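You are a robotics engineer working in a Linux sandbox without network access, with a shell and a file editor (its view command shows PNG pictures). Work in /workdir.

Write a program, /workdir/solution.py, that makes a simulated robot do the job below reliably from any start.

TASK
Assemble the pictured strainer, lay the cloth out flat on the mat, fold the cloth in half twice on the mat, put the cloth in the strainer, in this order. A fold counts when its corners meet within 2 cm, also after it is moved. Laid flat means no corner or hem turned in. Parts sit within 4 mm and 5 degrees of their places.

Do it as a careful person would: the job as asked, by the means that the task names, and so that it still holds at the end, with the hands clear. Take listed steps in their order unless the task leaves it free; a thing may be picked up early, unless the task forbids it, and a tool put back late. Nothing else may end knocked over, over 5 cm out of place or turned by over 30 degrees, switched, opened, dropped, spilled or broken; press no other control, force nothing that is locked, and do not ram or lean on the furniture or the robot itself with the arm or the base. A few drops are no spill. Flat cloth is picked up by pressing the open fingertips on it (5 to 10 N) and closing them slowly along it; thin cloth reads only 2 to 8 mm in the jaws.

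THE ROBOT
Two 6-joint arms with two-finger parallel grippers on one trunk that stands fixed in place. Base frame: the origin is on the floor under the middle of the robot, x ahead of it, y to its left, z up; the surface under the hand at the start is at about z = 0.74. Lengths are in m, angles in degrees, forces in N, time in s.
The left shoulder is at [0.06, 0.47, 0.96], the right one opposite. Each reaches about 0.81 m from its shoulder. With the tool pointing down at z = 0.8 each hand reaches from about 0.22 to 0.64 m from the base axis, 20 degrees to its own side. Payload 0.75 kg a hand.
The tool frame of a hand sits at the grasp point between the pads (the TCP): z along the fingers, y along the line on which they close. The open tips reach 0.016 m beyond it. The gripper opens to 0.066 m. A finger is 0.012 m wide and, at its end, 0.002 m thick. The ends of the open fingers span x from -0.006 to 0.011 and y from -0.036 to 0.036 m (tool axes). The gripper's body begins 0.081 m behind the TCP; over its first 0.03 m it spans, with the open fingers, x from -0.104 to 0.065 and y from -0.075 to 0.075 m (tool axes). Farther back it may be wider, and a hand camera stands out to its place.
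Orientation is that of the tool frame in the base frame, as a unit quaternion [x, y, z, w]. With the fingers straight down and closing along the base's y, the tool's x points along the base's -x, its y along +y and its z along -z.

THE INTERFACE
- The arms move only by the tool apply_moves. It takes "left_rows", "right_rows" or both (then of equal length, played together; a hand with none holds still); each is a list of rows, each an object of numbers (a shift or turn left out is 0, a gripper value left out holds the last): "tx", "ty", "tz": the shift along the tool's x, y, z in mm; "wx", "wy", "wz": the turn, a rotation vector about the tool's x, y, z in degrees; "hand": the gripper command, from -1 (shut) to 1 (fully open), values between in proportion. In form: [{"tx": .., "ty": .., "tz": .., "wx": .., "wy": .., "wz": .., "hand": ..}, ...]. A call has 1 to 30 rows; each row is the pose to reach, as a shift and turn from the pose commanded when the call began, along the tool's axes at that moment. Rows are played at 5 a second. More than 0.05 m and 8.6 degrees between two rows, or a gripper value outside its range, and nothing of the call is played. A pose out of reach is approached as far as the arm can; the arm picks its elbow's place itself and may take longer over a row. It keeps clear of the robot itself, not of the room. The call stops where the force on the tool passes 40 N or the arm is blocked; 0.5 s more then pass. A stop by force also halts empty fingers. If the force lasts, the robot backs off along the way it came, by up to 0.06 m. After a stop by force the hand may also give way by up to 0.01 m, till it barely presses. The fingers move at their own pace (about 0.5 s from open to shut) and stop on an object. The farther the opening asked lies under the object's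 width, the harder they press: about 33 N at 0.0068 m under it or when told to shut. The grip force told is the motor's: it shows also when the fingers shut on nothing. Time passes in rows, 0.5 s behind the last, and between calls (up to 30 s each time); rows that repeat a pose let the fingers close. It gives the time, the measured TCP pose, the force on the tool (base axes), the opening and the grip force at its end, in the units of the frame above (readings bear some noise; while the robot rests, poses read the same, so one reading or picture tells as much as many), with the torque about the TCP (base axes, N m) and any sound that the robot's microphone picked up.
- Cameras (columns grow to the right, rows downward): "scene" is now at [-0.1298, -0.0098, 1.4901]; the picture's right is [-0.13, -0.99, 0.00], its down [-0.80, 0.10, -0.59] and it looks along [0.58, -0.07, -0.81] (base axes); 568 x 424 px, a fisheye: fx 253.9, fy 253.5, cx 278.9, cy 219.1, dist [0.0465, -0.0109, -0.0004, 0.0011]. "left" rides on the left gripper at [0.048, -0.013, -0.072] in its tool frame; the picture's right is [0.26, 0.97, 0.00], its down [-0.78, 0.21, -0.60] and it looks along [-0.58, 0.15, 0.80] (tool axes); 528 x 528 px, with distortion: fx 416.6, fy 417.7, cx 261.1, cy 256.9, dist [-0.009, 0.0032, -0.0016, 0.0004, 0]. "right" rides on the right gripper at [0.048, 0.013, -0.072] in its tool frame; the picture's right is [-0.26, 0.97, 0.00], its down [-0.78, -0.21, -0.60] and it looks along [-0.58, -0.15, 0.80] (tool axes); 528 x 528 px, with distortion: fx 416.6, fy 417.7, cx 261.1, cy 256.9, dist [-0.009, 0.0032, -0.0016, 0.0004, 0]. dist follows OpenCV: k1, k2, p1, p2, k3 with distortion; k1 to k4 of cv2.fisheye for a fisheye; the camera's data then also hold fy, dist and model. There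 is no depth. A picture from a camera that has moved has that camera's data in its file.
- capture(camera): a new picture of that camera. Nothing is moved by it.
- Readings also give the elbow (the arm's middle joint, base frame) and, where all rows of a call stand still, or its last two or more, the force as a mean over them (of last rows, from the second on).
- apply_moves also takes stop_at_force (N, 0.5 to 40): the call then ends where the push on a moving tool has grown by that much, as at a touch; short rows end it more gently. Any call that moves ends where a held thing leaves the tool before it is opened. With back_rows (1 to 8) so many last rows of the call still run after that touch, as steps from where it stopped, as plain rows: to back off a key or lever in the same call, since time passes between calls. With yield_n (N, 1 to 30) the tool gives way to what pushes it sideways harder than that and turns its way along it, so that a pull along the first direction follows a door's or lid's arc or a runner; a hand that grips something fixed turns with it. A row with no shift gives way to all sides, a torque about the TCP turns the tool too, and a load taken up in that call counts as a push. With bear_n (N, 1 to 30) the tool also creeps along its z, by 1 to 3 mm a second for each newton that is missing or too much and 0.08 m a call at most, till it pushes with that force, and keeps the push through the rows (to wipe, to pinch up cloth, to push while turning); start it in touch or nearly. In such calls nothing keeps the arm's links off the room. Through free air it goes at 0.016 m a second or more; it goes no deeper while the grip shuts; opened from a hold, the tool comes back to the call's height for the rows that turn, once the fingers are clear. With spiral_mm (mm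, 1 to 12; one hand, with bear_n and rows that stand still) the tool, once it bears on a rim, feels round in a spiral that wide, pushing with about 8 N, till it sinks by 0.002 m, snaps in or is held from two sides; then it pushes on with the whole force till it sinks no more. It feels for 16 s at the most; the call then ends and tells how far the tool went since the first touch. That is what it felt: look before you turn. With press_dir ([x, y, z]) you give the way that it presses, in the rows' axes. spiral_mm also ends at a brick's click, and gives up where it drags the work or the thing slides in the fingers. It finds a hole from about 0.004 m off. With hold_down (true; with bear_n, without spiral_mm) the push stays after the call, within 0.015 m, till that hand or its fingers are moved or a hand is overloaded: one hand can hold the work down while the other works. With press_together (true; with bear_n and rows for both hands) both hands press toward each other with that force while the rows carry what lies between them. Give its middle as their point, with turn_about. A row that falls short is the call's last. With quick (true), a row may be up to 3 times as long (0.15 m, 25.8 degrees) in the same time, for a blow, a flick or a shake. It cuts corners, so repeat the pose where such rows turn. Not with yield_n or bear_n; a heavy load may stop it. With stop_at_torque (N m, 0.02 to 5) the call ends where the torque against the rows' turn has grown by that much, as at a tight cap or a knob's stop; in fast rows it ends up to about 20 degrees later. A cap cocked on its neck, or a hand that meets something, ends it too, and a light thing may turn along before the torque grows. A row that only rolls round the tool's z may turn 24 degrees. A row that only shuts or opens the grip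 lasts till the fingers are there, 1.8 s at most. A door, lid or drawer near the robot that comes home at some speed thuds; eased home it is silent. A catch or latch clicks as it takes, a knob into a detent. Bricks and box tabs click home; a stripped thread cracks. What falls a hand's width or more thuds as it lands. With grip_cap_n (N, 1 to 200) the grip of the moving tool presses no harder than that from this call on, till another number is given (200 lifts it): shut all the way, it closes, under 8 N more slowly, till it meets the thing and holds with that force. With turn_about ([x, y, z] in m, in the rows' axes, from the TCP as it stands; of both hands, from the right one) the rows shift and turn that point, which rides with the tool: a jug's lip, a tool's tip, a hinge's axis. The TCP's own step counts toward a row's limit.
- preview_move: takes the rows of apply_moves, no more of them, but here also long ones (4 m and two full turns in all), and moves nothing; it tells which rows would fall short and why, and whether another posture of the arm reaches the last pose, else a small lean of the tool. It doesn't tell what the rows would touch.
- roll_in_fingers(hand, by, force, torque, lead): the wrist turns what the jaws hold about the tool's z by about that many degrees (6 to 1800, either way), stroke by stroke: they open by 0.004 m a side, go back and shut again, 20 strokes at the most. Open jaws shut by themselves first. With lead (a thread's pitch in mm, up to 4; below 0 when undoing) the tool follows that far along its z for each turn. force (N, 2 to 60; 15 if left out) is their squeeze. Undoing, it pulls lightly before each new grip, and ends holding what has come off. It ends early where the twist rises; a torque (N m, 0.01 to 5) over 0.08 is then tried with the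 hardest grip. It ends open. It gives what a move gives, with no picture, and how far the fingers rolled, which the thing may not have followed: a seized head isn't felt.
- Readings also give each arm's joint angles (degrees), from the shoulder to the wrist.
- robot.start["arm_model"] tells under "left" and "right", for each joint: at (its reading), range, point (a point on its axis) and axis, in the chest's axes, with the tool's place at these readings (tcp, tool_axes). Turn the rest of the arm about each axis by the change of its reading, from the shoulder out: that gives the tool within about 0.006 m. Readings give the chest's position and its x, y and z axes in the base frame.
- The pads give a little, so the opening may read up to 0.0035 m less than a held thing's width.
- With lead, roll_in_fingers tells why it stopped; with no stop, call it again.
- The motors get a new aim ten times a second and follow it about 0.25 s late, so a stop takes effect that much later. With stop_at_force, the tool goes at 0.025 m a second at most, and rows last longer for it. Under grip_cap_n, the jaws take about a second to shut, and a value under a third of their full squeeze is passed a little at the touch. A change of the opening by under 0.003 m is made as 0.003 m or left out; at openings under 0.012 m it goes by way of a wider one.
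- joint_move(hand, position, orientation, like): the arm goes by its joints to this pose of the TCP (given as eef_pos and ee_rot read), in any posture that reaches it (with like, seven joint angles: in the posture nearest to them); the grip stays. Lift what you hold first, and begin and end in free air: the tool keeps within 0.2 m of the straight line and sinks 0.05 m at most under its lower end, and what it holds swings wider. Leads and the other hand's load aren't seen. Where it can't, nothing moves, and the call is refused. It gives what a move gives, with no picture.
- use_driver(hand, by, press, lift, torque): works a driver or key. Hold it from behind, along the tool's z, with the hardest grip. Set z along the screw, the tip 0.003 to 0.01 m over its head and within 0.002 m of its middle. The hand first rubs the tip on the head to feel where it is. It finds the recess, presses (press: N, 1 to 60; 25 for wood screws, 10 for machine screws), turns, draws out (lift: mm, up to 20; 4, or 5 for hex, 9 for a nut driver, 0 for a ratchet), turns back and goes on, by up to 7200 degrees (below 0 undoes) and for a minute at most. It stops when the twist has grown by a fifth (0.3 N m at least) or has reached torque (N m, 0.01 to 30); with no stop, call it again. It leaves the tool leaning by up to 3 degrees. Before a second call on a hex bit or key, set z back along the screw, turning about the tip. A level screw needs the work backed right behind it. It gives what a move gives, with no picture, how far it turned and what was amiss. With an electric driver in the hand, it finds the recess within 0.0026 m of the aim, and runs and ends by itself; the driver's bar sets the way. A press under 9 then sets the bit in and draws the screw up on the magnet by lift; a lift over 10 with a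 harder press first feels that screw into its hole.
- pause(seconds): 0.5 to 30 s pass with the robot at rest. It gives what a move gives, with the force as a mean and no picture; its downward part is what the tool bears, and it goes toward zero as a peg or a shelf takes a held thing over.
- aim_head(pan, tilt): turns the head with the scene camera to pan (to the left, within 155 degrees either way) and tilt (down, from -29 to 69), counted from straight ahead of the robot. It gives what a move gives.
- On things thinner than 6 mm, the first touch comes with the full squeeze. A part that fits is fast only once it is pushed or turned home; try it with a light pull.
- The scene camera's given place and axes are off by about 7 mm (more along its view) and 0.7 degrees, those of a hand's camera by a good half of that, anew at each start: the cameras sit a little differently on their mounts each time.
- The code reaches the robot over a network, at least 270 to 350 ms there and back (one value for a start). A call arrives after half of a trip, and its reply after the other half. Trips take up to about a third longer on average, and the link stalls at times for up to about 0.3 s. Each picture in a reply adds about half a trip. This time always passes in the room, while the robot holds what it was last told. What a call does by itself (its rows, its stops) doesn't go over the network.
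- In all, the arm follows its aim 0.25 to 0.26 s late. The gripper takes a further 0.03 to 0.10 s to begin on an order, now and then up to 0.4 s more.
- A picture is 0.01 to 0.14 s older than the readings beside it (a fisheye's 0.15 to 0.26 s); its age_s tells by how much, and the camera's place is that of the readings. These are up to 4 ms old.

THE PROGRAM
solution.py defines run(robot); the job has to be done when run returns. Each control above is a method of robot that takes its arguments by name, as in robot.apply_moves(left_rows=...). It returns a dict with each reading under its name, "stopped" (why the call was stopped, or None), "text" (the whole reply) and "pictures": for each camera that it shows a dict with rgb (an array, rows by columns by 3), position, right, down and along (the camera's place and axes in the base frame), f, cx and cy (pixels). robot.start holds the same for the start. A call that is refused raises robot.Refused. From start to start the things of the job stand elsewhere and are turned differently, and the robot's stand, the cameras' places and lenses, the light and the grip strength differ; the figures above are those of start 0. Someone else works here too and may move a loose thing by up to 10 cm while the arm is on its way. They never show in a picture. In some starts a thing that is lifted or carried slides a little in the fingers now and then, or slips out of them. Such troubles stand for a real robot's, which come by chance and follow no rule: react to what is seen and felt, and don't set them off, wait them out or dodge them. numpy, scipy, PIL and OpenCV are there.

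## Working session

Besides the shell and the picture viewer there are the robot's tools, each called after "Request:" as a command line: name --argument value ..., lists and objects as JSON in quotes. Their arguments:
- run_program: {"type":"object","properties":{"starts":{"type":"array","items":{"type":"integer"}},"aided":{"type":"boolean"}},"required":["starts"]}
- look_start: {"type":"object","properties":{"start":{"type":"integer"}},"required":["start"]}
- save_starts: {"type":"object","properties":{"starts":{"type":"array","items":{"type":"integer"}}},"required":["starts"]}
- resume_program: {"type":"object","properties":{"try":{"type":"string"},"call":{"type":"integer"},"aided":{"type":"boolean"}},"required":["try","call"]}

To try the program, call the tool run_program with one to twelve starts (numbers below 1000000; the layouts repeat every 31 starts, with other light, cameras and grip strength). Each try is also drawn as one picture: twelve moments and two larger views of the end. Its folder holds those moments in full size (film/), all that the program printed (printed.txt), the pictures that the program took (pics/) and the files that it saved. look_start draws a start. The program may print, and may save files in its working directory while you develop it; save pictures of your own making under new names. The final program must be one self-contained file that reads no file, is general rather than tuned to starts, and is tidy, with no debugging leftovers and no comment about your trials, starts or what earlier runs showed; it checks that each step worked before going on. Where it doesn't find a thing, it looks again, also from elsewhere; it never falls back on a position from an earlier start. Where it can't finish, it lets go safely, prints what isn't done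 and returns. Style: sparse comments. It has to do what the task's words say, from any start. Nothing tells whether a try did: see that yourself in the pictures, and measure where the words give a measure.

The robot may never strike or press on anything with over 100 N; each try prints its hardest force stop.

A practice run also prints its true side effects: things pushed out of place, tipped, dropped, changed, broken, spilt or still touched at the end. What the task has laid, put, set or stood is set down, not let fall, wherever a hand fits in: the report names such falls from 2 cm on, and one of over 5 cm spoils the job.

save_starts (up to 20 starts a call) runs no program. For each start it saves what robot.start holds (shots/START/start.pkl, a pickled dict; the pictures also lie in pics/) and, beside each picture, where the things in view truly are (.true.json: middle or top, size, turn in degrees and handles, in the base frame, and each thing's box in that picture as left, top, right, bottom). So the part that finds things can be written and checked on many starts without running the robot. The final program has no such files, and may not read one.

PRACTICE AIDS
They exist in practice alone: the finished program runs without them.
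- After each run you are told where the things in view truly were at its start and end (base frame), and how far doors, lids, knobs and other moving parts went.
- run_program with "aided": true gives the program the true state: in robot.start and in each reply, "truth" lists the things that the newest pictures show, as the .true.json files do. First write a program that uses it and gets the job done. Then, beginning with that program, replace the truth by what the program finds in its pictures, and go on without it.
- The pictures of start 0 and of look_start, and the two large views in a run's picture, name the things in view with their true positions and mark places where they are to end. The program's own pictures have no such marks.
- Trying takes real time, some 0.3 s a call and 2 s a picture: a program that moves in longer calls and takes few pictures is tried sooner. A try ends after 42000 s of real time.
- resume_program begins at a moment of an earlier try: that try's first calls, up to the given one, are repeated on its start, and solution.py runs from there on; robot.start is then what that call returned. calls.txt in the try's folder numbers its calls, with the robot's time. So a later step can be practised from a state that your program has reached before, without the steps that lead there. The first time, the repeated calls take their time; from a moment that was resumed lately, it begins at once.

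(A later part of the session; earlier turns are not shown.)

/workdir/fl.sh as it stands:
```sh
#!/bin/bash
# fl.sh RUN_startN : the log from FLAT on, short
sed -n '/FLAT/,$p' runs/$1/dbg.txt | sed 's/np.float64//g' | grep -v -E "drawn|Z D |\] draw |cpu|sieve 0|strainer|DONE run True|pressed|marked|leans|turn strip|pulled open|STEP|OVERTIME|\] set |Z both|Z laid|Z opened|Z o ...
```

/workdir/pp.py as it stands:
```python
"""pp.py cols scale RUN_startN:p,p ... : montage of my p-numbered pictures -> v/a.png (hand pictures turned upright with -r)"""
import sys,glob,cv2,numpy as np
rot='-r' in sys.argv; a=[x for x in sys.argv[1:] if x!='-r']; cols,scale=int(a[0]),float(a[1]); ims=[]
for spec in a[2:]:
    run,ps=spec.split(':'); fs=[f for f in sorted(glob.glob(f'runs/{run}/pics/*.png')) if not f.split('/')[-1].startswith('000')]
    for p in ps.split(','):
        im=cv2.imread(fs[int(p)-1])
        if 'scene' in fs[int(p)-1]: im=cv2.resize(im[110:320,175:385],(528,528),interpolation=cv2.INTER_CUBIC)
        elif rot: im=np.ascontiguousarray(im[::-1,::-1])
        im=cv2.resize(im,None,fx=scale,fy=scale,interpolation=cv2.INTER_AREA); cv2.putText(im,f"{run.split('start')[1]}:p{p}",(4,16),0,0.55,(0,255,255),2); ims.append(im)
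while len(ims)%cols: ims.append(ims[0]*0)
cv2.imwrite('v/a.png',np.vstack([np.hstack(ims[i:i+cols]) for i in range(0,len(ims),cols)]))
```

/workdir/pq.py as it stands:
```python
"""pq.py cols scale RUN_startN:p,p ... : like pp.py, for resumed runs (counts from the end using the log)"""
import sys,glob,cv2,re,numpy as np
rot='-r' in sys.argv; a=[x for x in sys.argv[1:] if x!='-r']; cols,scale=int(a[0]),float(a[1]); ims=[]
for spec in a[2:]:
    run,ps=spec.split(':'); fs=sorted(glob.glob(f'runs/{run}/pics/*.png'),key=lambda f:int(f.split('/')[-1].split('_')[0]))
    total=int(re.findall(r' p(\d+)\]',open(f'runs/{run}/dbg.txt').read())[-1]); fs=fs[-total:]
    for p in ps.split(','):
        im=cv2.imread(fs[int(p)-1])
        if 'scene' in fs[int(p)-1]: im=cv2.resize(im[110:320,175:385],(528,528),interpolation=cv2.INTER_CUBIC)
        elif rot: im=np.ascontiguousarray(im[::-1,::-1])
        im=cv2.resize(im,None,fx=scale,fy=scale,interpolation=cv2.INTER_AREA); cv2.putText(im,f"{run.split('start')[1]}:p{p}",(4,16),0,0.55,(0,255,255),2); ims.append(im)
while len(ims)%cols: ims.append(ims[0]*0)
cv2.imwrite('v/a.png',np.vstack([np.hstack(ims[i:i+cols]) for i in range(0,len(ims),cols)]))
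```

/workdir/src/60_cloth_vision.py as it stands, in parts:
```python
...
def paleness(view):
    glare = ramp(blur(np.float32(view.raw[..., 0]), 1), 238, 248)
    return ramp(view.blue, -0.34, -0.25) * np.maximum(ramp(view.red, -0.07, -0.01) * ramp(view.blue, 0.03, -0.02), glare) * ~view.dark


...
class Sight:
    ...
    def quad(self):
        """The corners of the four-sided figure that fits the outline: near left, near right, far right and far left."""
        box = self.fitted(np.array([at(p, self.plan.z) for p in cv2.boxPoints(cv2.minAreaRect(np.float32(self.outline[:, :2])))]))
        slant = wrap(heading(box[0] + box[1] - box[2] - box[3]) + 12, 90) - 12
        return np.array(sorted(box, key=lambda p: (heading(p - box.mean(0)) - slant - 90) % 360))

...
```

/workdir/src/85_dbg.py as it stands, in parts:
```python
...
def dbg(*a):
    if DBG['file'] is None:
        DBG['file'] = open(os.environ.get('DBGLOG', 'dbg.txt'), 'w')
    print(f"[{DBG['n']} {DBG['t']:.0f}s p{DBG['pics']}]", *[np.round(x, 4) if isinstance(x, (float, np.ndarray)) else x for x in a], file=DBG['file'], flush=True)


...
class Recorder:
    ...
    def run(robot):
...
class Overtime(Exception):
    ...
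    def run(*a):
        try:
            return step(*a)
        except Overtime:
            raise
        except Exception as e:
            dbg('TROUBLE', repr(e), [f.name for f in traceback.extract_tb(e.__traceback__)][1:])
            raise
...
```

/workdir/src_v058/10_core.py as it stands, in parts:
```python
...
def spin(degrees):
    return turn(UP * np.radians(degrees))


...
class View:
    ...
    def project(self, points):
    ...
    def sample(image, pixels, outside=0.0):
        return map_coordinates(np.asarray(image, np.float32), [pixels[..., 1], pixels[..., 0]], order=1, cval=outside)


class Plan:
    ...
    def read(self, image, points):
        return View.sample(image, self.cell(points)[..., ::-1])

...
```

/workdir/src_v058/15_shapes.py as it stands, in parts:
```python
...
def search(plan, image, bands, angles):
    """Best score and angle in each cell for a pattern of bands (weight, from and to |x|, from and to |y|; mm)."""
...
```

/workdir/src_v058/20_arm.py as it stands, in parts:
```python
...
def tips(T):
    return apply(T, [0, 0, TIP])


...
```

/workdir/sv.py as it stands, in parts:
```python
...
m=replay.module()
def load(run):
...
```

View /workdir/v/a.png

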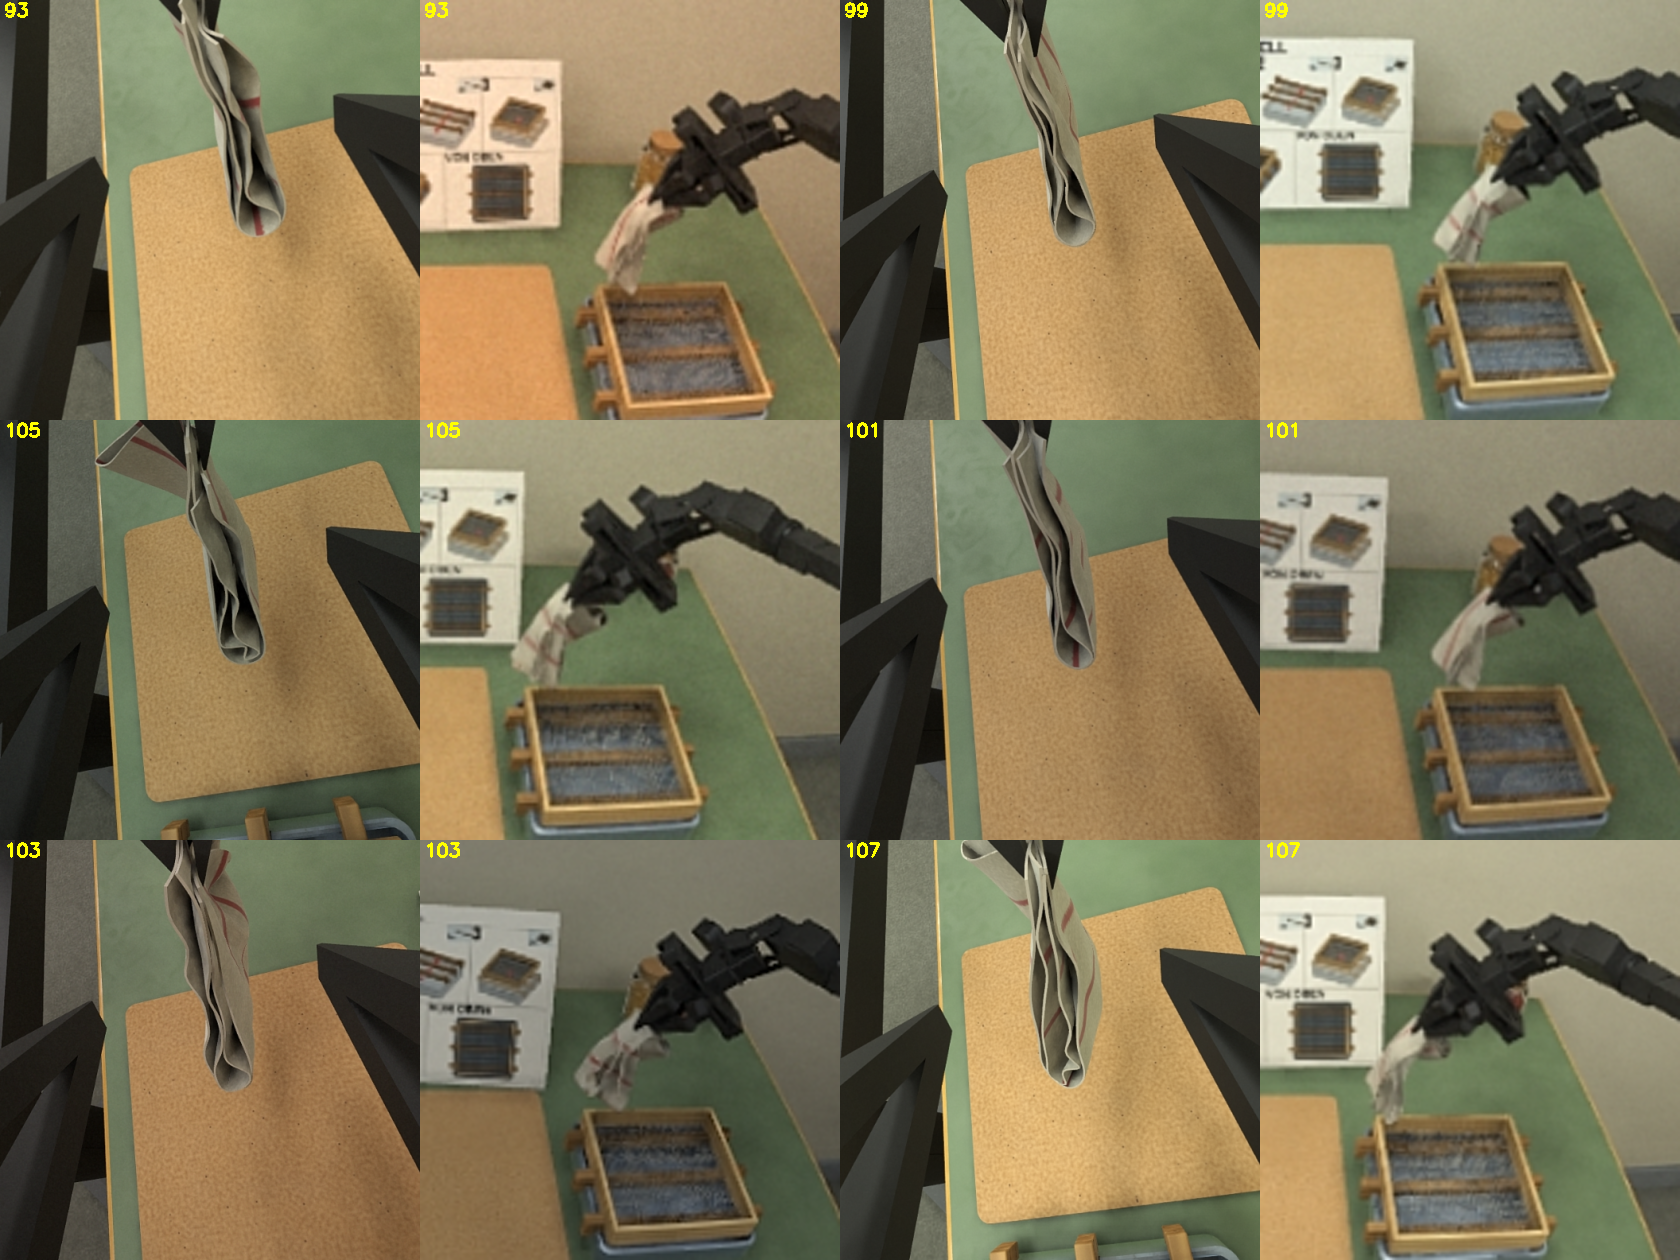

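```bash
cd /workdir && grep -h "\] pulled \[" runs/059_start*/dbg.txt | cut -c1-200; ./fl.sh 059_start94 | cut -c1-160 | head -60
```

```text
[546 1094s p86] pulled [[324.8, 205.1], [285.9, 69.9], [563.0, 0.4], [595.7, 136.6]] [0.3 4.2] [ 30.5 116.1] -12.7862 -14.1292
[555 1030s p89] pulled [[326.0, 204.0], [291.2, 66.4], [569.5, 2.9], [596.0, 140.1]] [4.  2.1] [ 28.2 117.2] -12.4508 -13.0741
[356 670s p65] pulled [[337.0, 200.6], [285.0, 69.8], [568.3, 1.4], [596.1, 139.2]] [-0.1  1.3] [ 32.8 114.9] -12.7754 -13.4617
[353 678s p73] pulled [[363.8, 207.5], [290.9, 87.8], [498.9, -32.7], [611.7, 64.6]] [ 3.1 -1.7] [ 27.5 118.1] -28.703 -30.0151
[411 795s p71] pulled [[349.8, 211.8], [288.0, 84.4], [497.9, -21.8], [605.6, 82.2]] [6.1 2. ] [ 26.  116.6] -24.6548 -26.8603
[424 812s p72] pulled [[346.5, 203.9], [289.1, 81.7], [550.3, -23.8], [603.2, 112.3]] [1.2 8.7] [ 32.3 112.1] -19.0755 -20.8282
[364 688s p69] pulled [[322.1, 205.2], [289.0, 65.0], [569.2, 7.1], [591.9, 145.9]] [0.8 2.6] [ 29.4 117.4] -11.1064 -12.0252
[597 1085s p92] pulled [[368.1, 225.1], [316.4, 103.2], [508.8, -48.7], [602.3, 67.4]] [23.3  5.1] [ 7.5 96.2] -32.4519 -35.9755
[635 1150s p99] pulled [[368.2, 219.2], [314.7, 92.1], [509.7, -52.4], [596.1, 67.1]] [21.3 -6.1] [ 10.5 110.8] -33.3532 -35.0429
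[365 714s p68] pulled [[355.6, 212.5], [300.9, 87.6], [501.5, -16.5], [627.7, 73.1]] [12.7  0.6] [ 23.2 110.7] -26.3705 -27.2483
[459 898s p80] pulled [[325.8, 205.1], [287.2, 70.2], [562.0, -0.2], [597.2, 135.3]] [1.  2.8] [ 30.7 114.1] -12.4885 -14.3911
[543 979s p84] FLAT open 0.96 top 0.759 [[310,-169,12],[573,-163,12],[569,111,15],[303,101,1]] sides [263 274 267 270]
[552 999s p85] pinched [('left',0.0022,array([-0.6,-0.7, 1.7])),('right',0.002,array([-1.1, 0.7, 1.3]))] [40,40]
[555 1006s p85] Z lifted held [16,10,5] free [29,18,3] h-f [-20,261,-9] h [235,112] z [44,47,39,34] most 275 [2.2,2.0]
[561 1018s p87] Z seen held [-16,12,12] free [-5,8,19] h-f [-8,269,10] h [188,114] z [1,20,26,14] most 280 [66.1,66.1]
[561 1018s p87] folded? 1 0.527 [273. 140. 290. 130.] 0.0085
[561 1018s p87] strip errors [30.  71.9  0. ] 66.8052
[578 1056s p89] Z seen held [-16,-7,8] free [-10,-1,18] h-f [-252,97,8] h [68,158] z [1,19,22,14] most 281 [65.7,66.1]
[578 1056s p89] folded? 1 0.5194 [130. 278. 137. 283.] 0.0096
[578 1056s p89] strip errors [-3.7  2.4  0. ] -0.929
[578 1056s p89] scoop 55 30 29.4753 0.0254 [0.379  0.2772 0.7566] [  5.  44. 104.  52.  74. -61.]
[583 1066s p89] slide right 112 [-0.0179 -0.1058  0.    ] [ 0.014   0.0357 -0.    ] -10.998 [-0.3 -0.7 -0.7]
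[592 1080s p89] Z pushed held [-17,0,19] free [-9,0,18] h-f [-225,145,10] h [90,194] z [1,19,30,11] most 280 [44.5,66.1]
[594 1083s p90] Z clamped held [-9,5,3] free [-12,4,19] h-f [-212,137,13] h [98,194] z [1,20,25,22] most 264 [3.1,66.1]
[594 1083s p90] bite left [[15,-1,-21],[4,2,-19]]
[597 1085s p92] pulled [[368.1,225.1],[316.4,103.2],[508.8,-48.7],[602.3,67.4]] [23.3  5.1] [ 7.5 96.2] -32.4519 -35.9755
[597 1085s p92] turnover 180 41 18 50 [0.546  0.1498 0.76  ]
[599 1089s p92] DONE run False [45.5,66.1]
[603 1094s p94] Z seen held [-13,-1,9] free [-12,4,19] h-f [-216,146,2] h [94,203] z [1,20,17,8] most 272 [65.5,66.1]
[603 1094s p94] folded? 1 0.5162 [131. 276. 138. 280.] 0.0095
[603 1094s p94] strip errors [  2.2 -26.9   0. ] 12.0803
[603 1094s p94] slide left 0 [0. 0. 0.] [ 0.0022 -0.0269  0.    ] 12.0803 [-1.  -0.2  0. ]
[616 1121s p96] Z seen held [-12,-3,5] free [-12,2,19] h-f [-240,97,10] h [79,158] z [1,20,23,18] most 270 [65.5,66.1]
[616 1121s p96] folded? 1 0.5216 [135. 280. 137. 277.] 0.0112
[616 1121s p96] strip errors [-5.3  1.1  0. ] 0.5305
[616 1121s p96] scoop 55 30 31.4196 0.0217 [0.387  0.2772 0.7566] [  5.  45. 102.  52.  75. -60.]
[621 1132s p96] slide right 120 [-0.0215 -0.1051  0.    ] [ 0.0138  0.0319 -0.    ] -9.9551 [-0.2 -0.6 -0.7]
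[630 1146s p96] Z pushed held [-11,5,11] free [-11,4,19] h-f [-218,147,4] h [97,195] z [1,20,20,9] most 275 [44.5,66.1]
[632 1148s p97] Z clamped held [-20,-6,5] free [-11,4,19] h-f [-221,138,13] h [95,186] z [1,20,26,21] most 274 [3.2,66.1]
[632 1148s p97] bite left [[22,-13,-3],[7,0,-13]]
[635 1150s p99] pulled [[368.2,219.2],[314.7,92.1],[509.7,-52.4],[596.1,67.1]] [21.3 -6.1] [ 10.5 110.8] -33.3532 -35.0429
[635 1150s p99] turnover 180 40 12 50 [0.556  0.1526 0.76  ]
[641 1161s p99] pinched [('right',0.002,array([-1.9, 2.1, 4.4]))] [34]
[644 1170s p99] Z over held [15,-6,-11] free [-11,5,17] h-f [-14,1,12] h [294,54] z [1,18,16,27] most 38 [3.2,2.0]
[651 1182s p101] Z released held [11,-12,-12] free [-9,6,10] h-f [-10,0,4] h [300,54] z [1,11,4,16] most 26 [16.0,29.9]
[659 1193s p105] Z seen held [11,-12,-12] free [-9,6,10] h-f [-10,0,4] h [300,54] z [1,11,4,16] most 26 [65.9,65.9]
[659 1193s p105] folded? 1 0.2555 [144. 123. 137. 142.] 0.0062
[668 1212s p105] pinched [('left',0.0,array([ 2.1,-1.8, 6. ]))] [0]
[673 1218s p107] Z seen held [1,-25,-4] free [-8,7,7] h-f [-4,0,1] h [306,57] z [1,8,3,7] most 25 [66.1,65.9]
[673 1218s p107] folded? 2 0.2812 [143. 149. 147. 136.] 0.017
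[675 1222s p108] folded? 2 0.2812 [143. 149. 147. 136.] 0.017
[675 1222s p108] packet errors [-144.    68.4    0. ] 109.0406
[675 1222s p108] slide left 0 [0. 0. 0.] [-0.144   0.0684  0.    ] 109.0406 [ 0.3 -0.9  0. ]
[693 1253s p110] Z seen held [24,13,-4] free [-3,-10,8] h-f [1,-6,0] h [34,147] z [1,9,3,7] most 27 [66.1,65.9]
[693 1253s p110] folded? 2 0.2712 [142. 139. 139. 140.] 0.0073
[693 1253s p110] packet errors [-2.8  3.9  0. ] 3.8879
[693 1253s p110] scoop 55 5 3.193 0.0208 [0.3497 0.2738 0.7566] [  4.  36. 128.  78.  58. -72.]
[699 1265s p110] slide right 112 [ 0.0161 -0.1061  0.    ] [ 0.0019  0.0337 -0.    ] -0.0 [-0.4 -0.6 -0.7]
[709 1284s p110] Z pushed held [22,10,-8] free [-3,-7,13] h-f [1,-3,1] h [45,180] z [-1,12,3,11] most 25 [44.8,65.9]
[711 1286s p111] Z clamped held [25,1,4] free [-5,-5,-1] h-f [3,0,3] h [46,183] z [16,15,21,17] most 25 [4.1,65.9]
[711 1286s p111] bite left [[22,4,-10],[27,2,-5],[9,0,-12],[34,1,-7]]
[716 1303s p112] bite left [[24,4,-11],[28,-2,-7],[9,-1,-15],[33,-5,-11]]
[719 1308s p113] Z clamped held [2,23,-5] free [1,-6,-3] h-f [3,7,2] h [150,-75] z [275,272,273,278] most 23 [4.0,4.0]
[719 1308s p113] bite right [[23,-4,-10],[17,-3,-14],[30,1,3],[21,-1,-19]]
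[724 1319s p113] Z hung held [-4,18,-15] free [3,-2,3] h-f [-6,8,-2] h [161,-231] z [285,288,277,292] most 23 [66.1,4.0]
[730 1331s p115] Z released held [-7,18,-14] free [1,5,13] h-f [-4,11,1] h [54,-375] z [59,72,59,73] most 24 [66.1,15.8]
[738 1341s p119] Z seen held [-7,18,-14] free [1,5,13] h-f [-4,11,1] h [54,-375] z [59,72,59,73] most 24 [66.1,66.1]
[738 1341s p119] folded? 2 0.2527 [125. 137. 136. 140.] 0.0113
```

```bash
cd /workdir && python3 - <<'E'
import re,subprocess
specs=[]
for s in (93,95,99,100,101,103,105,107,108,94):
    L=open(f'runs/059_start{s}/dbg.txt').read().split('\n')
    i=max(k for k,l in enumerate(L) if '] turnover' in l)
    k=max(k for k in range(i) if 'Z clamped' in L[k]); p=int(re.search(r' p(\d+)\]',L[k])[1])
    print(s,L[k+1]); specs.append(f'059_start{s}:{p},{p+1}')
subprocess.run(['python3','pq.py','6','0.6']+specs)
E
```

```text
93 [361 682s p67] bite left [[18, 4, -24], [20, 2, -18]]
95 [362 711s p66] bite left [[25, 4, -22], [17, -3, -23]]
99 [456 893s p78] bite left [[24, 7, -24], [20, -6, -12]]
100 [543 1089s p84] bite left [[23, 1, -15], [18, -3, -22]]
101 [552 1024s p87] bite left [[24, 4, -18], [22, -4, -20]]
103 [353 665s p63] bite left [[17, 2, -21], [14, -2, -20]]
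105 [350 676s p71] bite left [[21, 0, -16], [14, -3, -21]]
107 [408 793s p69] bite left [[22, -1, -25], [24, 2, -23]]
108 [421 810s p70] bite left [[16, 2, -20], [18, -2, -30]]
94 [632 1148s p97] bite left [[22, -13, -3], [7, 0, -13]]
```

View /workdir/v/a.png

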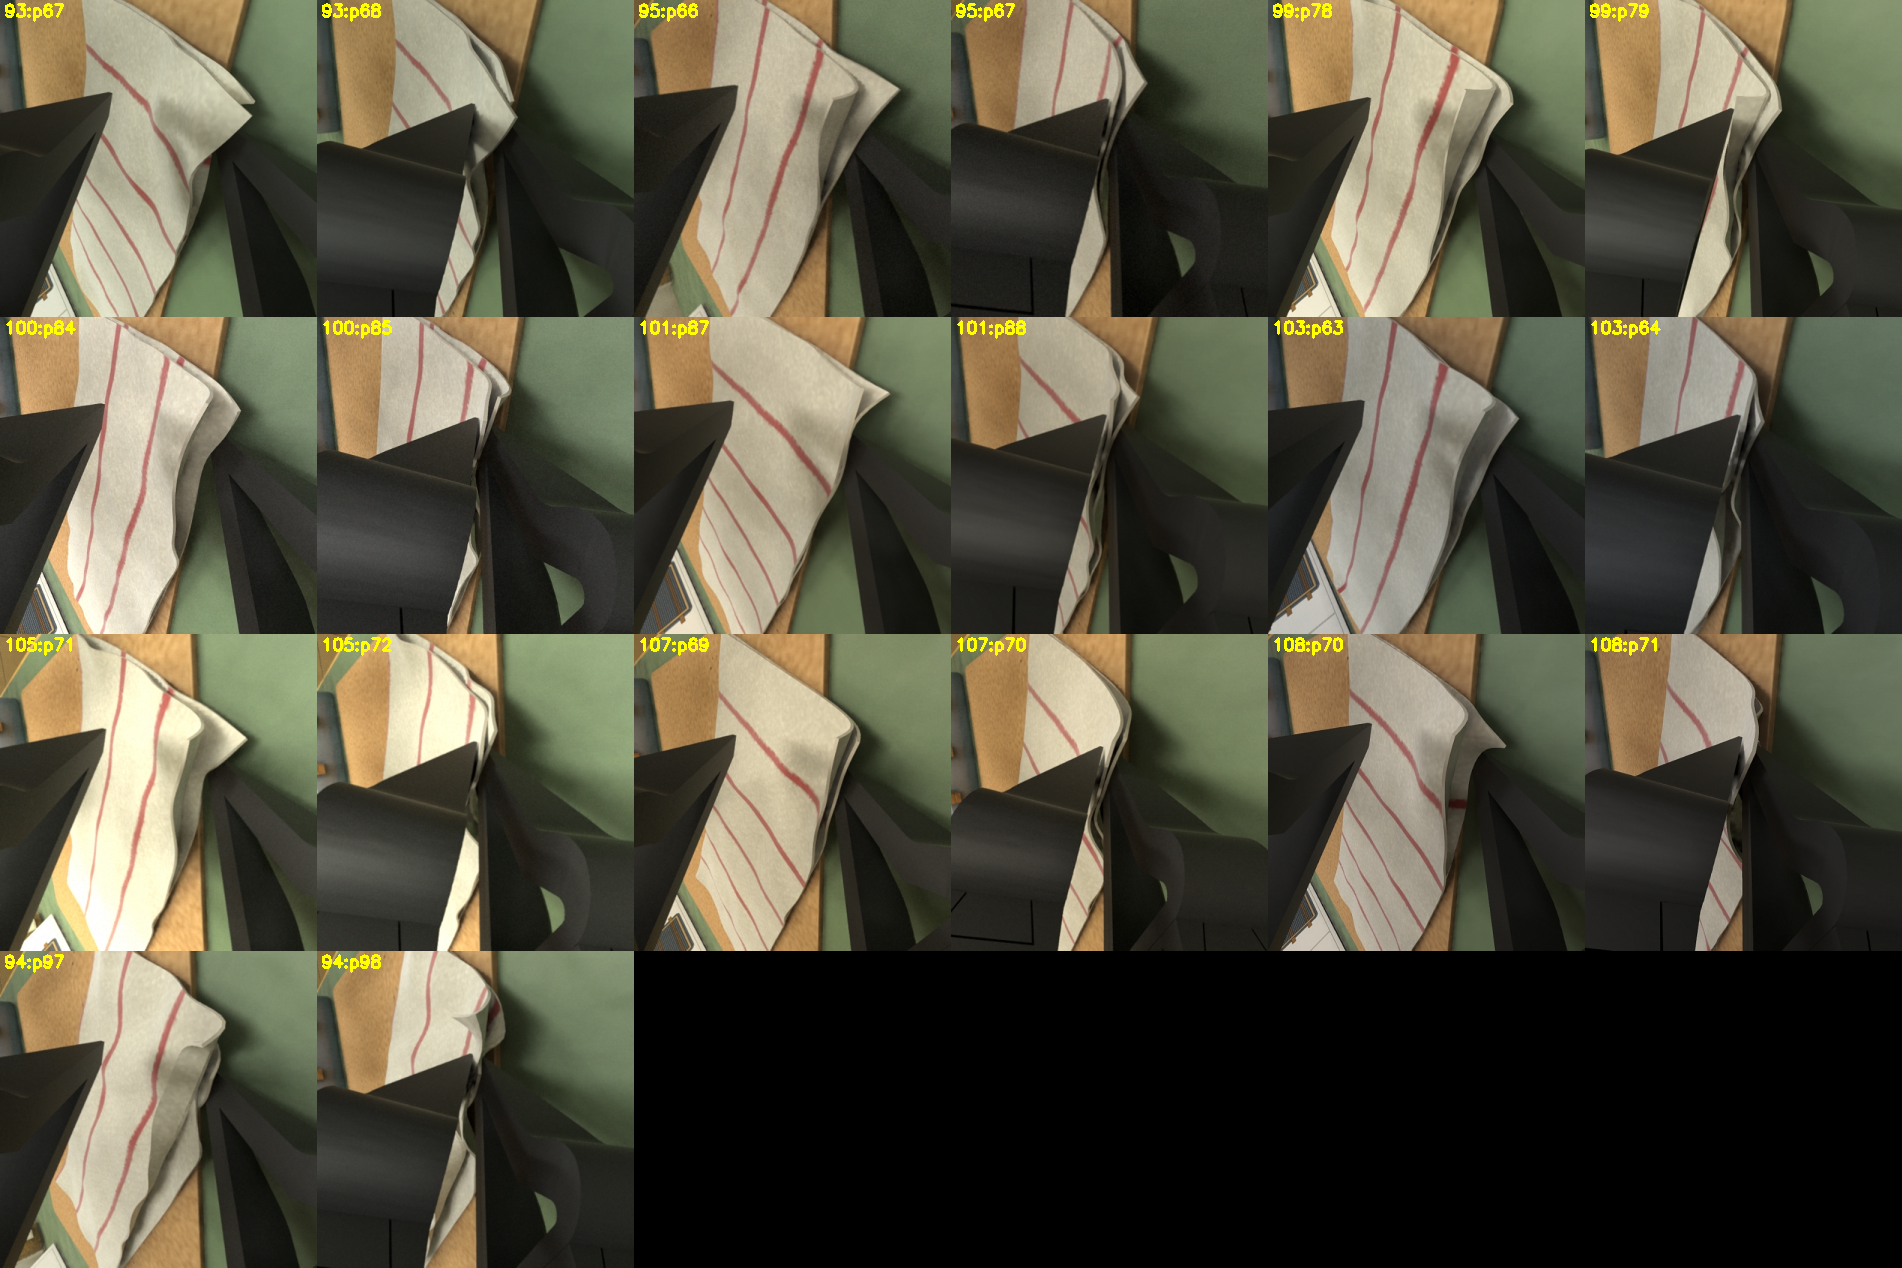

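```bash
cd /workdir && cat an61.py; sed -n 1,212p src/10_core.py | grep -v '^$' | sed -n 60,200p
```

```text
"""re-run the Sights of a run with the present code; compare with the logged areas"""
from sv import *
import glob,re
from multiprocessing import Pool
def one(run):
    m.dbg=lambda *a:None
    mat,get,out=load(run); res=[]
    old={int(a):float(b) for a,b in re.findall(r'p(\d+)\] (?:area|folded\? \d|square\?) ([\d.]+)',open(f'runs/{run}/dbg.txt').read())}
    for i,vs,centre,c in out:
        if i in old:
            s=m.Sight([get(j) for j in vs],centre-m.UP*0.001,mat)
            res.append((run,i,old[i],round(s.area,4)))
    return res
runs=[d[5:] for r in sys.argv[1:] for d in glob.glob(f'runs/{r}_start*')]
R=sum(Pool(4).map(one,runs),[]); print(len(R))
for r in R:
    if abs(r[2]-r[3])>0.004: print(r)
def least_squares(residuals, x, scale=1.0, steps=5):
    """Gauss-Newton with Cauchy weights; x is in units of its prior spread about zero."""
    x = np.array(x, float)
    for _ in range(steps):
        r = residuals(x)
        J = np.stack([(residuals(x + 1e-3 * e) - r) / 1e-3 for e in np.eye(len(x))], 1)
        w = 1 / (1 + (r / scale) ** 2)
        x -= np.linalg.solve(J.T @ (J * w[:, None]) + np.eye(len(x)), J.T @ (w * r) + x)
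    return x
def disc(radius):
    size = 2 * int(round(radius)) + 1
    return cv2.getStructuringElement(cv2.MORPH_ELLIPSE, (size, size))
def blur(image, sigma):
    return cv2.GaussianBlur(np.asarray(image, np.float32), (0, 0), sigma)
# ---------------------------------------------------------------- pictures
class View:
    """One picture with its lens, its pose T and colour features."""
    def __init__(self, picture, balance, hidden=None):
        self.raw = np.asarray(picture['rgb'])[..., :3]
        axes = np.array([picture['right'], picture['down'], picture['along']]).T
        self.given = self.T = pose(picture['position'], orthonormal(axes))
        self.f = np.array([picture['f'], picture.get('fy', picture['f'])])
        self.c = np.array([picture['cx'], picture['cy']])
        self.dist = np.array(picture['dist'], float)
        self.fisheye = picture['model'] == 'fisheye'
        self.hidden = np.zeros(self.raw.shape[:2], bool) if hidden is None else hidden
        self.develop(balance)
    def develop(self, balance):
        self.rgb = self.raw.astype(np.float32) * np.float32(balance)
        logs = np.log(blur(self.rgb, 0.5 if self.fisheye else 0.8) + 4)
        self.red = logs[..., 0] - logs[..., 1]
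        self.blue = logs[..., 2] - logs[..., 1]
        self.light = logs[..., 1]
        self.dark = self.raw.max(2) < 55
    @property
    def eye(self):
        return self.T[:3, 3]
    def project(self, points):
        X = (np.asarray(points, float) - self.eye) @ self.T[:3, :3]
        d = self.dist
        if self.fisheye:
            r = np.hypot(X[..., 0], X[..., 1]) + 1e-12
            t = np.arctan2(r, X[..., 2])
            gain = t * np.polyval([d[3], d[2], d[1], d[0], 1], t * t) / r
            return X[..., :2] * gain[..., None] * self.f + self.c
        z = np.maximum(X[..., 2], 1e-3)
        x, y = X[..., 0] / z, X[..., 1] / z
        r2 = np.minimum(x * x + y * y, 2)
        k = np.polyval([d[4], d[1], d[0], 1], r2)
        u = x * k + 2 * d[2] * x * y + d[3] * (r2 + 2 * x * x)
        v = y * k + 2 * d[3] * x * y + d[2] * (r2 + 2 * y * y)
        return np.stack([u, v], -1) * self.f + self.c
    def own_rays(self, pixels):
        K = np.array([[self.f[0], 0, self.c[0]], [0, self.f[1], self.c[1]], [0, 0, 1]])
        undistort = cv2.fisheye.undistortPoints if self.fisheye else cv2.undistortPoints
        flat = undistort(np.asarray(pixels, float).reshape(-1, 1, 2), K, self.dist).reshape(-1, 2)
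        return np.c_[flat, np.ones(len(flat))]
    def land(self, own_rays, z):
        rays = own_rays @ self.T[:3, :3].T
        return self.eye + rays * ((z - self.eye[2]) / rays[:, 2])[:, None]
    @staticmethod
    def sample(image, pixels, outside=0.0):
        return map_coordinates(np.asarray(image, np.float32), [pixels[..., 1], pixels[..., 0]], order=1, cval=outside)
class Plan:
    """A level grid onto which pictures are mapped; rows run along x, columns along y."""
    def __init__(self, centre, half_x, half_y, step):
        self.step = step
        self.origin = np.array([centre[0] - half_x, centre[1] - half_y])
        self.z = centre[2]
        self.shape = (int(round(2 * half_x / step)) + 1, int(round(2 * half_y / step)) + 1)
        self.points = self.place(np.stack(np.indices(self.shape), -1))
    def place(self, cells):
        xy = self.origin + np.asarray(cells) * self.step
        return np.concatenate([xy, np.full(xy.shape[:-1] + (1,), self.z)], -1)
    def cell(self, points):
        return (np.asarray(points)[..., :2] - self.origin) / self.step
    def map(self, view, *images):
        """The images on the grid, and last where the view sees it."""
        uv = view.project(self.points).astype(np.float32)
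        maps = [cv2.remap(np.asarray(i, np.float32), uv, None, cv2.INTER_LINEAR) for i in images + (~view.hidden,)]
        return maps[:-1] + [maps[-1] > 0.99]
    def read(self, image, points):
        return View.sample(image, self.cell(points)[..., ::-1])
    def box(self, mask):
        """Middle, side lengths and heading of the smallest rectangle round the mask."""
        centre, size, angle = cv2.minAreaRect(np.argwhere(mask).astype(np.float32))
        return self.place(centre), np.array(size) * self.step, angle
```

```bash
cd /workdir && cat sv.py; cat > an66.py <<'E'
"""near hem as the left camera sees it, against the truth and the fold's result"""
from sv import *
import glob,re
np.set_printoptions(suppress=True,precision=0,linewidth=220)
num=lambda s:[float(x) for x in re.findall(r'-?\d+\.?\d*',s)]
m.dbg=lambda *a:None
rows=[]
for d in [d for r in sys.argv[1:] for d in sorted(glob.glob(f'runs/{r}_start*'))]:
    L=open(d+'/dbg.txt').read().split('\n')
    idx=[i for i,l in enumerate(L) if '] turnover' in l]
    if not idx or not any('Z over' in l for l in L[idx[-1]:]): continue
    i=idx[-1]
    pl=[l for l in L[:i] if '] pulled [' in l][-1]; v=num(pl.split('pulled')[1]); H=v[-1]; R=m.spin(-H); quad=np.array(v[:8]).reshape(4,2)
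    st,calls,notes=pickle.load(open(d+'/log.pkl','rb'))
    mat,get,out=load(d[5:]); mid=mat[:2,3]*1000
    k=max(k for k in range(i) if 'Z clamped' in L[k]); p=int(re.search(r' p(\d+)\]',L[k])[1])
    res={}
    for l in L[k:]:
        mm=re.search(r'\[(\d+) .*Z (\w+) held (.*) free (.*) h-f (.*) h (.*) z (.*) most (\d+) (.*)',l)
        if not mm or mm[2] in res: continue
        T={kk['arm']:kk for t,c,kk in notes if t=='play' and c<=int(mm[1])}
        if not res: O=m.tips(T['left']['G']).copy(); O[2]=m.MAT_TOP
        g=lambda p:(R@(np.r_[p,0]-O*1000))[:2]
        h=np.array(num(mm[6]))+[mid[0]-175,mid[1]]
        res[mm[2]]=g(h),g(h-np.array(num(mm[5]))[:2]),g(m.tips(T['left']['G'])[:2]*1000)
    hems=[]
    for view in (get(p),get(p+1)):
        a=np.arange(-0.05,0.0,0.0005)
        for o in (-0.005,-0.02,-0.04):
            pts=O+np.c_[a,np.full(len(a),o),np.full(len(a),0.003)]@R
            c=view.sample(m.paleness(view),view.project(pts))
            hems.append(a[np.argmax(c>0.5)]*1000)
    r=res['released']; need=r[2][0]*0+res['over'][2][0]-(r[0]-r[1])[0]
    rows.append([need,res['both'][0][0],res['both'][1][0],*hems,g(quad[0]+[0,mid[1]])[0],g(quad[1]+[0,mid[1]])[0]])
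    print(d[5:],np.array(rows[-1]))
rows=np.array(rows); print(np.corrcoef(rows.T)[:2]*100, rows.mean(0), rows.std(0)*10)
E
python3 an66.py 058 059;
```

```text
"""Offline access to the Sights of a run: sights(run) -> list of (pic index, views, centre, true corners)"""
import replay,pickle,numpy as np,cv2,sys,os
from pv import pics
m=replay.module()
def load(run):
    start,calls,notes=pickle.load(open(f'/workdir/runs/{run}/log.pkl','rb'))
    P=pics(run); metas=[(c,p) for call in calls if not isinstance(call[2],str) for c,p in call[2]['pictures'].items()]
    N={k['index']:k for t,n,k in notes if t=='view'}
    def raw(i):
        p=dict(metas[i-1][1]); p['rgb']=cv2.imread(P[i-1])[...,::-1].copy(); return p
    cache=f'/workdir/runs/{run}/cal.pkl'
    for t,n,k in notes:
        if t=='cal': pickle.dump((k['mat'],k['cams'],k['true_mat']),open(cache,'wb'))
    if not os.path.exists(cache):
        dbg=m.dbg; m.dbg=lambda *a:None; m.DBG['pics']=0
        rec=m.Recorder(replay.Fake('/workdir/runs/'+run)); rig=m.Rig(rec); mat=m.calibrate(rig); m.dbg=dbg
        pickle.dump((mat,{a.name:(a.balance,a.fingers) for a in rig.arms}|{'scene':(rig.scene_balance,None)},np.array(m.truth('mat')[0]['top']) if m.truth('mat') else None),open(cache,'wb'))
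    mat,cams,true_mat=pickle.load(open(cache,'rb'))
    def get(i):
        v=m.View(raw(i),*cams[metas[i-1][0]]); v.T=N[i]['T']; v.index=i; v.name=metas[i-1][0]; return v
    out=[]
    for t,n,k in notes:
        if t=='sight':
            c=m.apply(mat,np.array(k['cloth'][0]['own_corners'])-true_mat) if k['cloth'] else None
            out.append((k['views'][-1] if k['views'] else 0,k['views'],k['centre'],c))
    return mat,get,out
def mosaic(views,plan):
    best=np.zeros(plan.shape); im=np.zeros(plan.shape+(3,),np.float32)
    for v in views:
        rgb,dark,seen=plan.map(v,v.rgb,v.dark); q=seen*(dark<0.5)*(v.eye[2]-plan.z)/m.norm(plan.points-v.eye)**2
        if not best.any(): q=q*10
        im[q>best]=rgb[q>best]; best=np.maximum(best,q)
    return np.ascontiguousarray(np.uint8(np.clip(im,0,255))[...,::-1])
def draw(views,centre,c,label,half=0.22,extra=None):
    plan=m.Plan(m.at(centre,m.MAT_TOP),half,half,0.001); im=mosaic(views,plan)
    pt=lambda p:tuple(int(x) for x in np.round(plan.cell(p))[::-1])
    if extra: extra(im,pt)
    im=np.ascontiguousarray(im[::-1,::-1]); pt2=lambda p:tuple(plan.shape[0]-1-x for x in pt(p))
    if c is not None:
        for k,p in enumerate(c): cv2.circle(im,pt2(p),3,(255,0,0),-1); cv2.putText(im,str(k),tuple(np.add(pt2(p),4)),0,0.5,(255,0,0),2)
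    cv2.putText(im,label,(4,20),0,0.7,(0,0,255),2); return im
if __name__=='__main__':
    from mont import mont
    ims=[]
    for spec in sys.argv[3:]:
        run,idx=spec.split(':'); mat,get,S=load(run)
        for k in (range(len(S)) if idx=='*' else map(int,idx.split(','))):
            if k<len(S):
                i,vs,centre,c=S[k]; ims.append(draw([get(j) for j in vs],centre if c is None else (c.max(0)+c.min(0))/2,c,f'{run[4:].replace("start","s")} #{k} p{i}'))
    mont(ims,'/workdir/v/a.png',int(sys.argv[1]),float(sys.argv[2]))
058_start62 [220. -27. 234. -29. -30. -30. -24. -28. -30. -18. -36.]
058_start64 [229. -17. 245. -20. -23. -22. -14. -22. -23. -24. -23.]
058_start65 [205. -25. 237. -31. -32. -33.  -1. -30. -32. -32. -32.]
058_start66 [239. -15. 244. -24. -27. -29. -11. -24. -26. -21. -12.]
058_start67 [218. -25. 243. -26. -27. -27. -17. -26. -26. -25. -26.]
058_start71 [229. -24. 241. -27. -31. -32. -24. -32. -32.   5. -42.]
058_start73 [215. -20. 243. -30. -31. -31. -23. -29. -30. -30.  -4.]
058_start75 [225. -20. 245. -29. -29. -30. -22. -26. -28. -16. -10.]
059_start100 [222. -23. 242. -27. -29. -30. -26. -28. -29. -26. -31.]
059_start101 [213. -25. 243. -28. -28. -28. -18. -26. -27. -25. -28.]
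059_start103 [223. -19. 244. -24. -24. -25. -16. -24. -26. -13. -33.]
059_start105 [229. -16. 247. -26. -25. -27. -11. -23. -26. -24. -27.]
059_start107 [213. -23. 241. -31. -31. -31. -25. -29. -30. -28. -26.]
059_start108 [229. -17. 247. -25. -27. -28.  -7. -24. -26. -22. -32.]
059_start93 [225. -24. 244. -27. -28. -29. -19. -25. -27. -26. -29.]
059_start94 [218. -14. 242. -29. -28. -31. -20. -27. -29. -40. -11.]
059_start95 [222. -21. 247. -28. -30. -31. -23. -29. -31. -32. -23.]
059_start99 [218. -22. 244. -29. -28. -28. -23. -26. -28. -27. -31.]
[[100.  56.  50.  70.  53.  43.   6.  55.  51.  46.   8.]
 [ 56. 100.  60.  47.  52.  32.  32.  55.  43. -19.  54.]] [222. -21. 243. -28. -29. -29. -18. -27. -28. -24. -25.] [76. 37. 32. 26. 25. 26. 68. 26. 24. 93. 98.]
```

```bash
cd /workdir && python3 - <<'E'
import re,subprocess,glob
specs=[]
for d in sorted(glob.glob('runs/05[89]_start*')):
    L=open(f'{d}/dbg.txt').read().split('\n')
    I=[k for k,l in enumerate(L) if 'STEP lift_into' in l]
    if not I: continue
    K=[k for k in range(I[-1],len(L)) if 'Z pushed' in L[k]]
    if not K: continue
    k=K[0]; p=int(re.search(r' p(\d+)\]',L[k])[1])
    print(d,L[k][:150]); specs.append(f'{d[5:]}:{p+1}')
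subprocess.run(['python3','pq.py','5','0.75']+specs)
E
```

```text
runs/058_start62 [517 969s p94] Z pushed held [-5, 0, -2] free [-4, -3, 3] h-f [-11, 9, 3] h [25, 190] z [1, 4, 4, 6] most 17 [45.1, 65.6]
runs/058_start64 [557 1036s p91] Z pushed held [-1, -2, -1] free [-4, -2, 0] h-f [-11, 2, 3] h [34, 191] z [7, 7, 9, 10] most 13 [45.0, 66.0]
runs/058_start65 [463 879s p84] Z pushed held [-9, 3, -6] free [-2, -3, 7] h-f [9, 6, 7] h [33, 193] z [1, 8, 8, 14] most 17 [45.3, 66.0]
runs/058_start67 [624 1157s p112] Z pushed held [0, -5, -1] free [0, 1, 1] h-f [-2, 9, 5] h [32, 191] z [1, 2, 6, 7] most 13 [45.0, 65.9]
runs/058_start71 [449 831s p79] Z pushed held [-6, -4, -11] free [-2, -3, 1] h-f [-8, 11, 3] h [32, 189] z [1, 2, -1, 10] most 17 [45.0, 65.9]
runs/059_start100 [619 1224s p97] Z pushed held [-8, -5, -3] free [0, 3, 2] h-f [-4, -12, 2] h [26, 180] z [11, 13, 12, 15] most 17 [45.4, 65.9]
runs/059_start101 [624 1160s p98] Z pushed held [0, 0, -6] free [0, 1, 2] h-f [0, -2, 5] h [29, 187] z [4, 6, 7, 13] most 9 [45.0, 65.9]
runs/059_start103 [424 794s p74] Z pushed held [-4, -1, -4] free [2, 0, 2] h-f [3, -14, 4] h [29, 178] z [5, 7, 8, 12] most 16 [45.3, 65.4]
runs/059_start105 [426 816s p84] Z pushed held [-3, -6, -9] free [-1, 3, 4] h-f [-10, -18, -6] h [26, 173] z [10, 14, 2, 11] most 27 [44.8, 65.8]
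runs/059_start107 [485 931s p82] Z pushed held [-1, -1, -2] free [1, -1, 9] h-f [-2, -3, 4] h [30, 189] z [3, 12, 11, 13] most 10 [45.0, 66.0]
runs/059_start93 [431 812s p78] Z pushed held [-2, 4, -3] free [3, 4, 2] h-f [-8, -15, 9] h [26, 179] z [4, 6, 12, 15] most 22 [45.0, 66.0]
runs/059_start94 [709 1284s p110] Z pushed held [22, 10, -8] free [-3, -7, 13] h-f [1, -3, 1] h [45, 180] z [-1, 12, 3, 11] most 25 [44.8, 65.9]
runs/059_start99 [533 1033s p91] Z pushed held [-4, -2, -2] free [1, 2, 3] h-f [-1, -6, 0] h [33, 190] z [6, 9, 7, 9] most 9 [44.9, 66.0]
```

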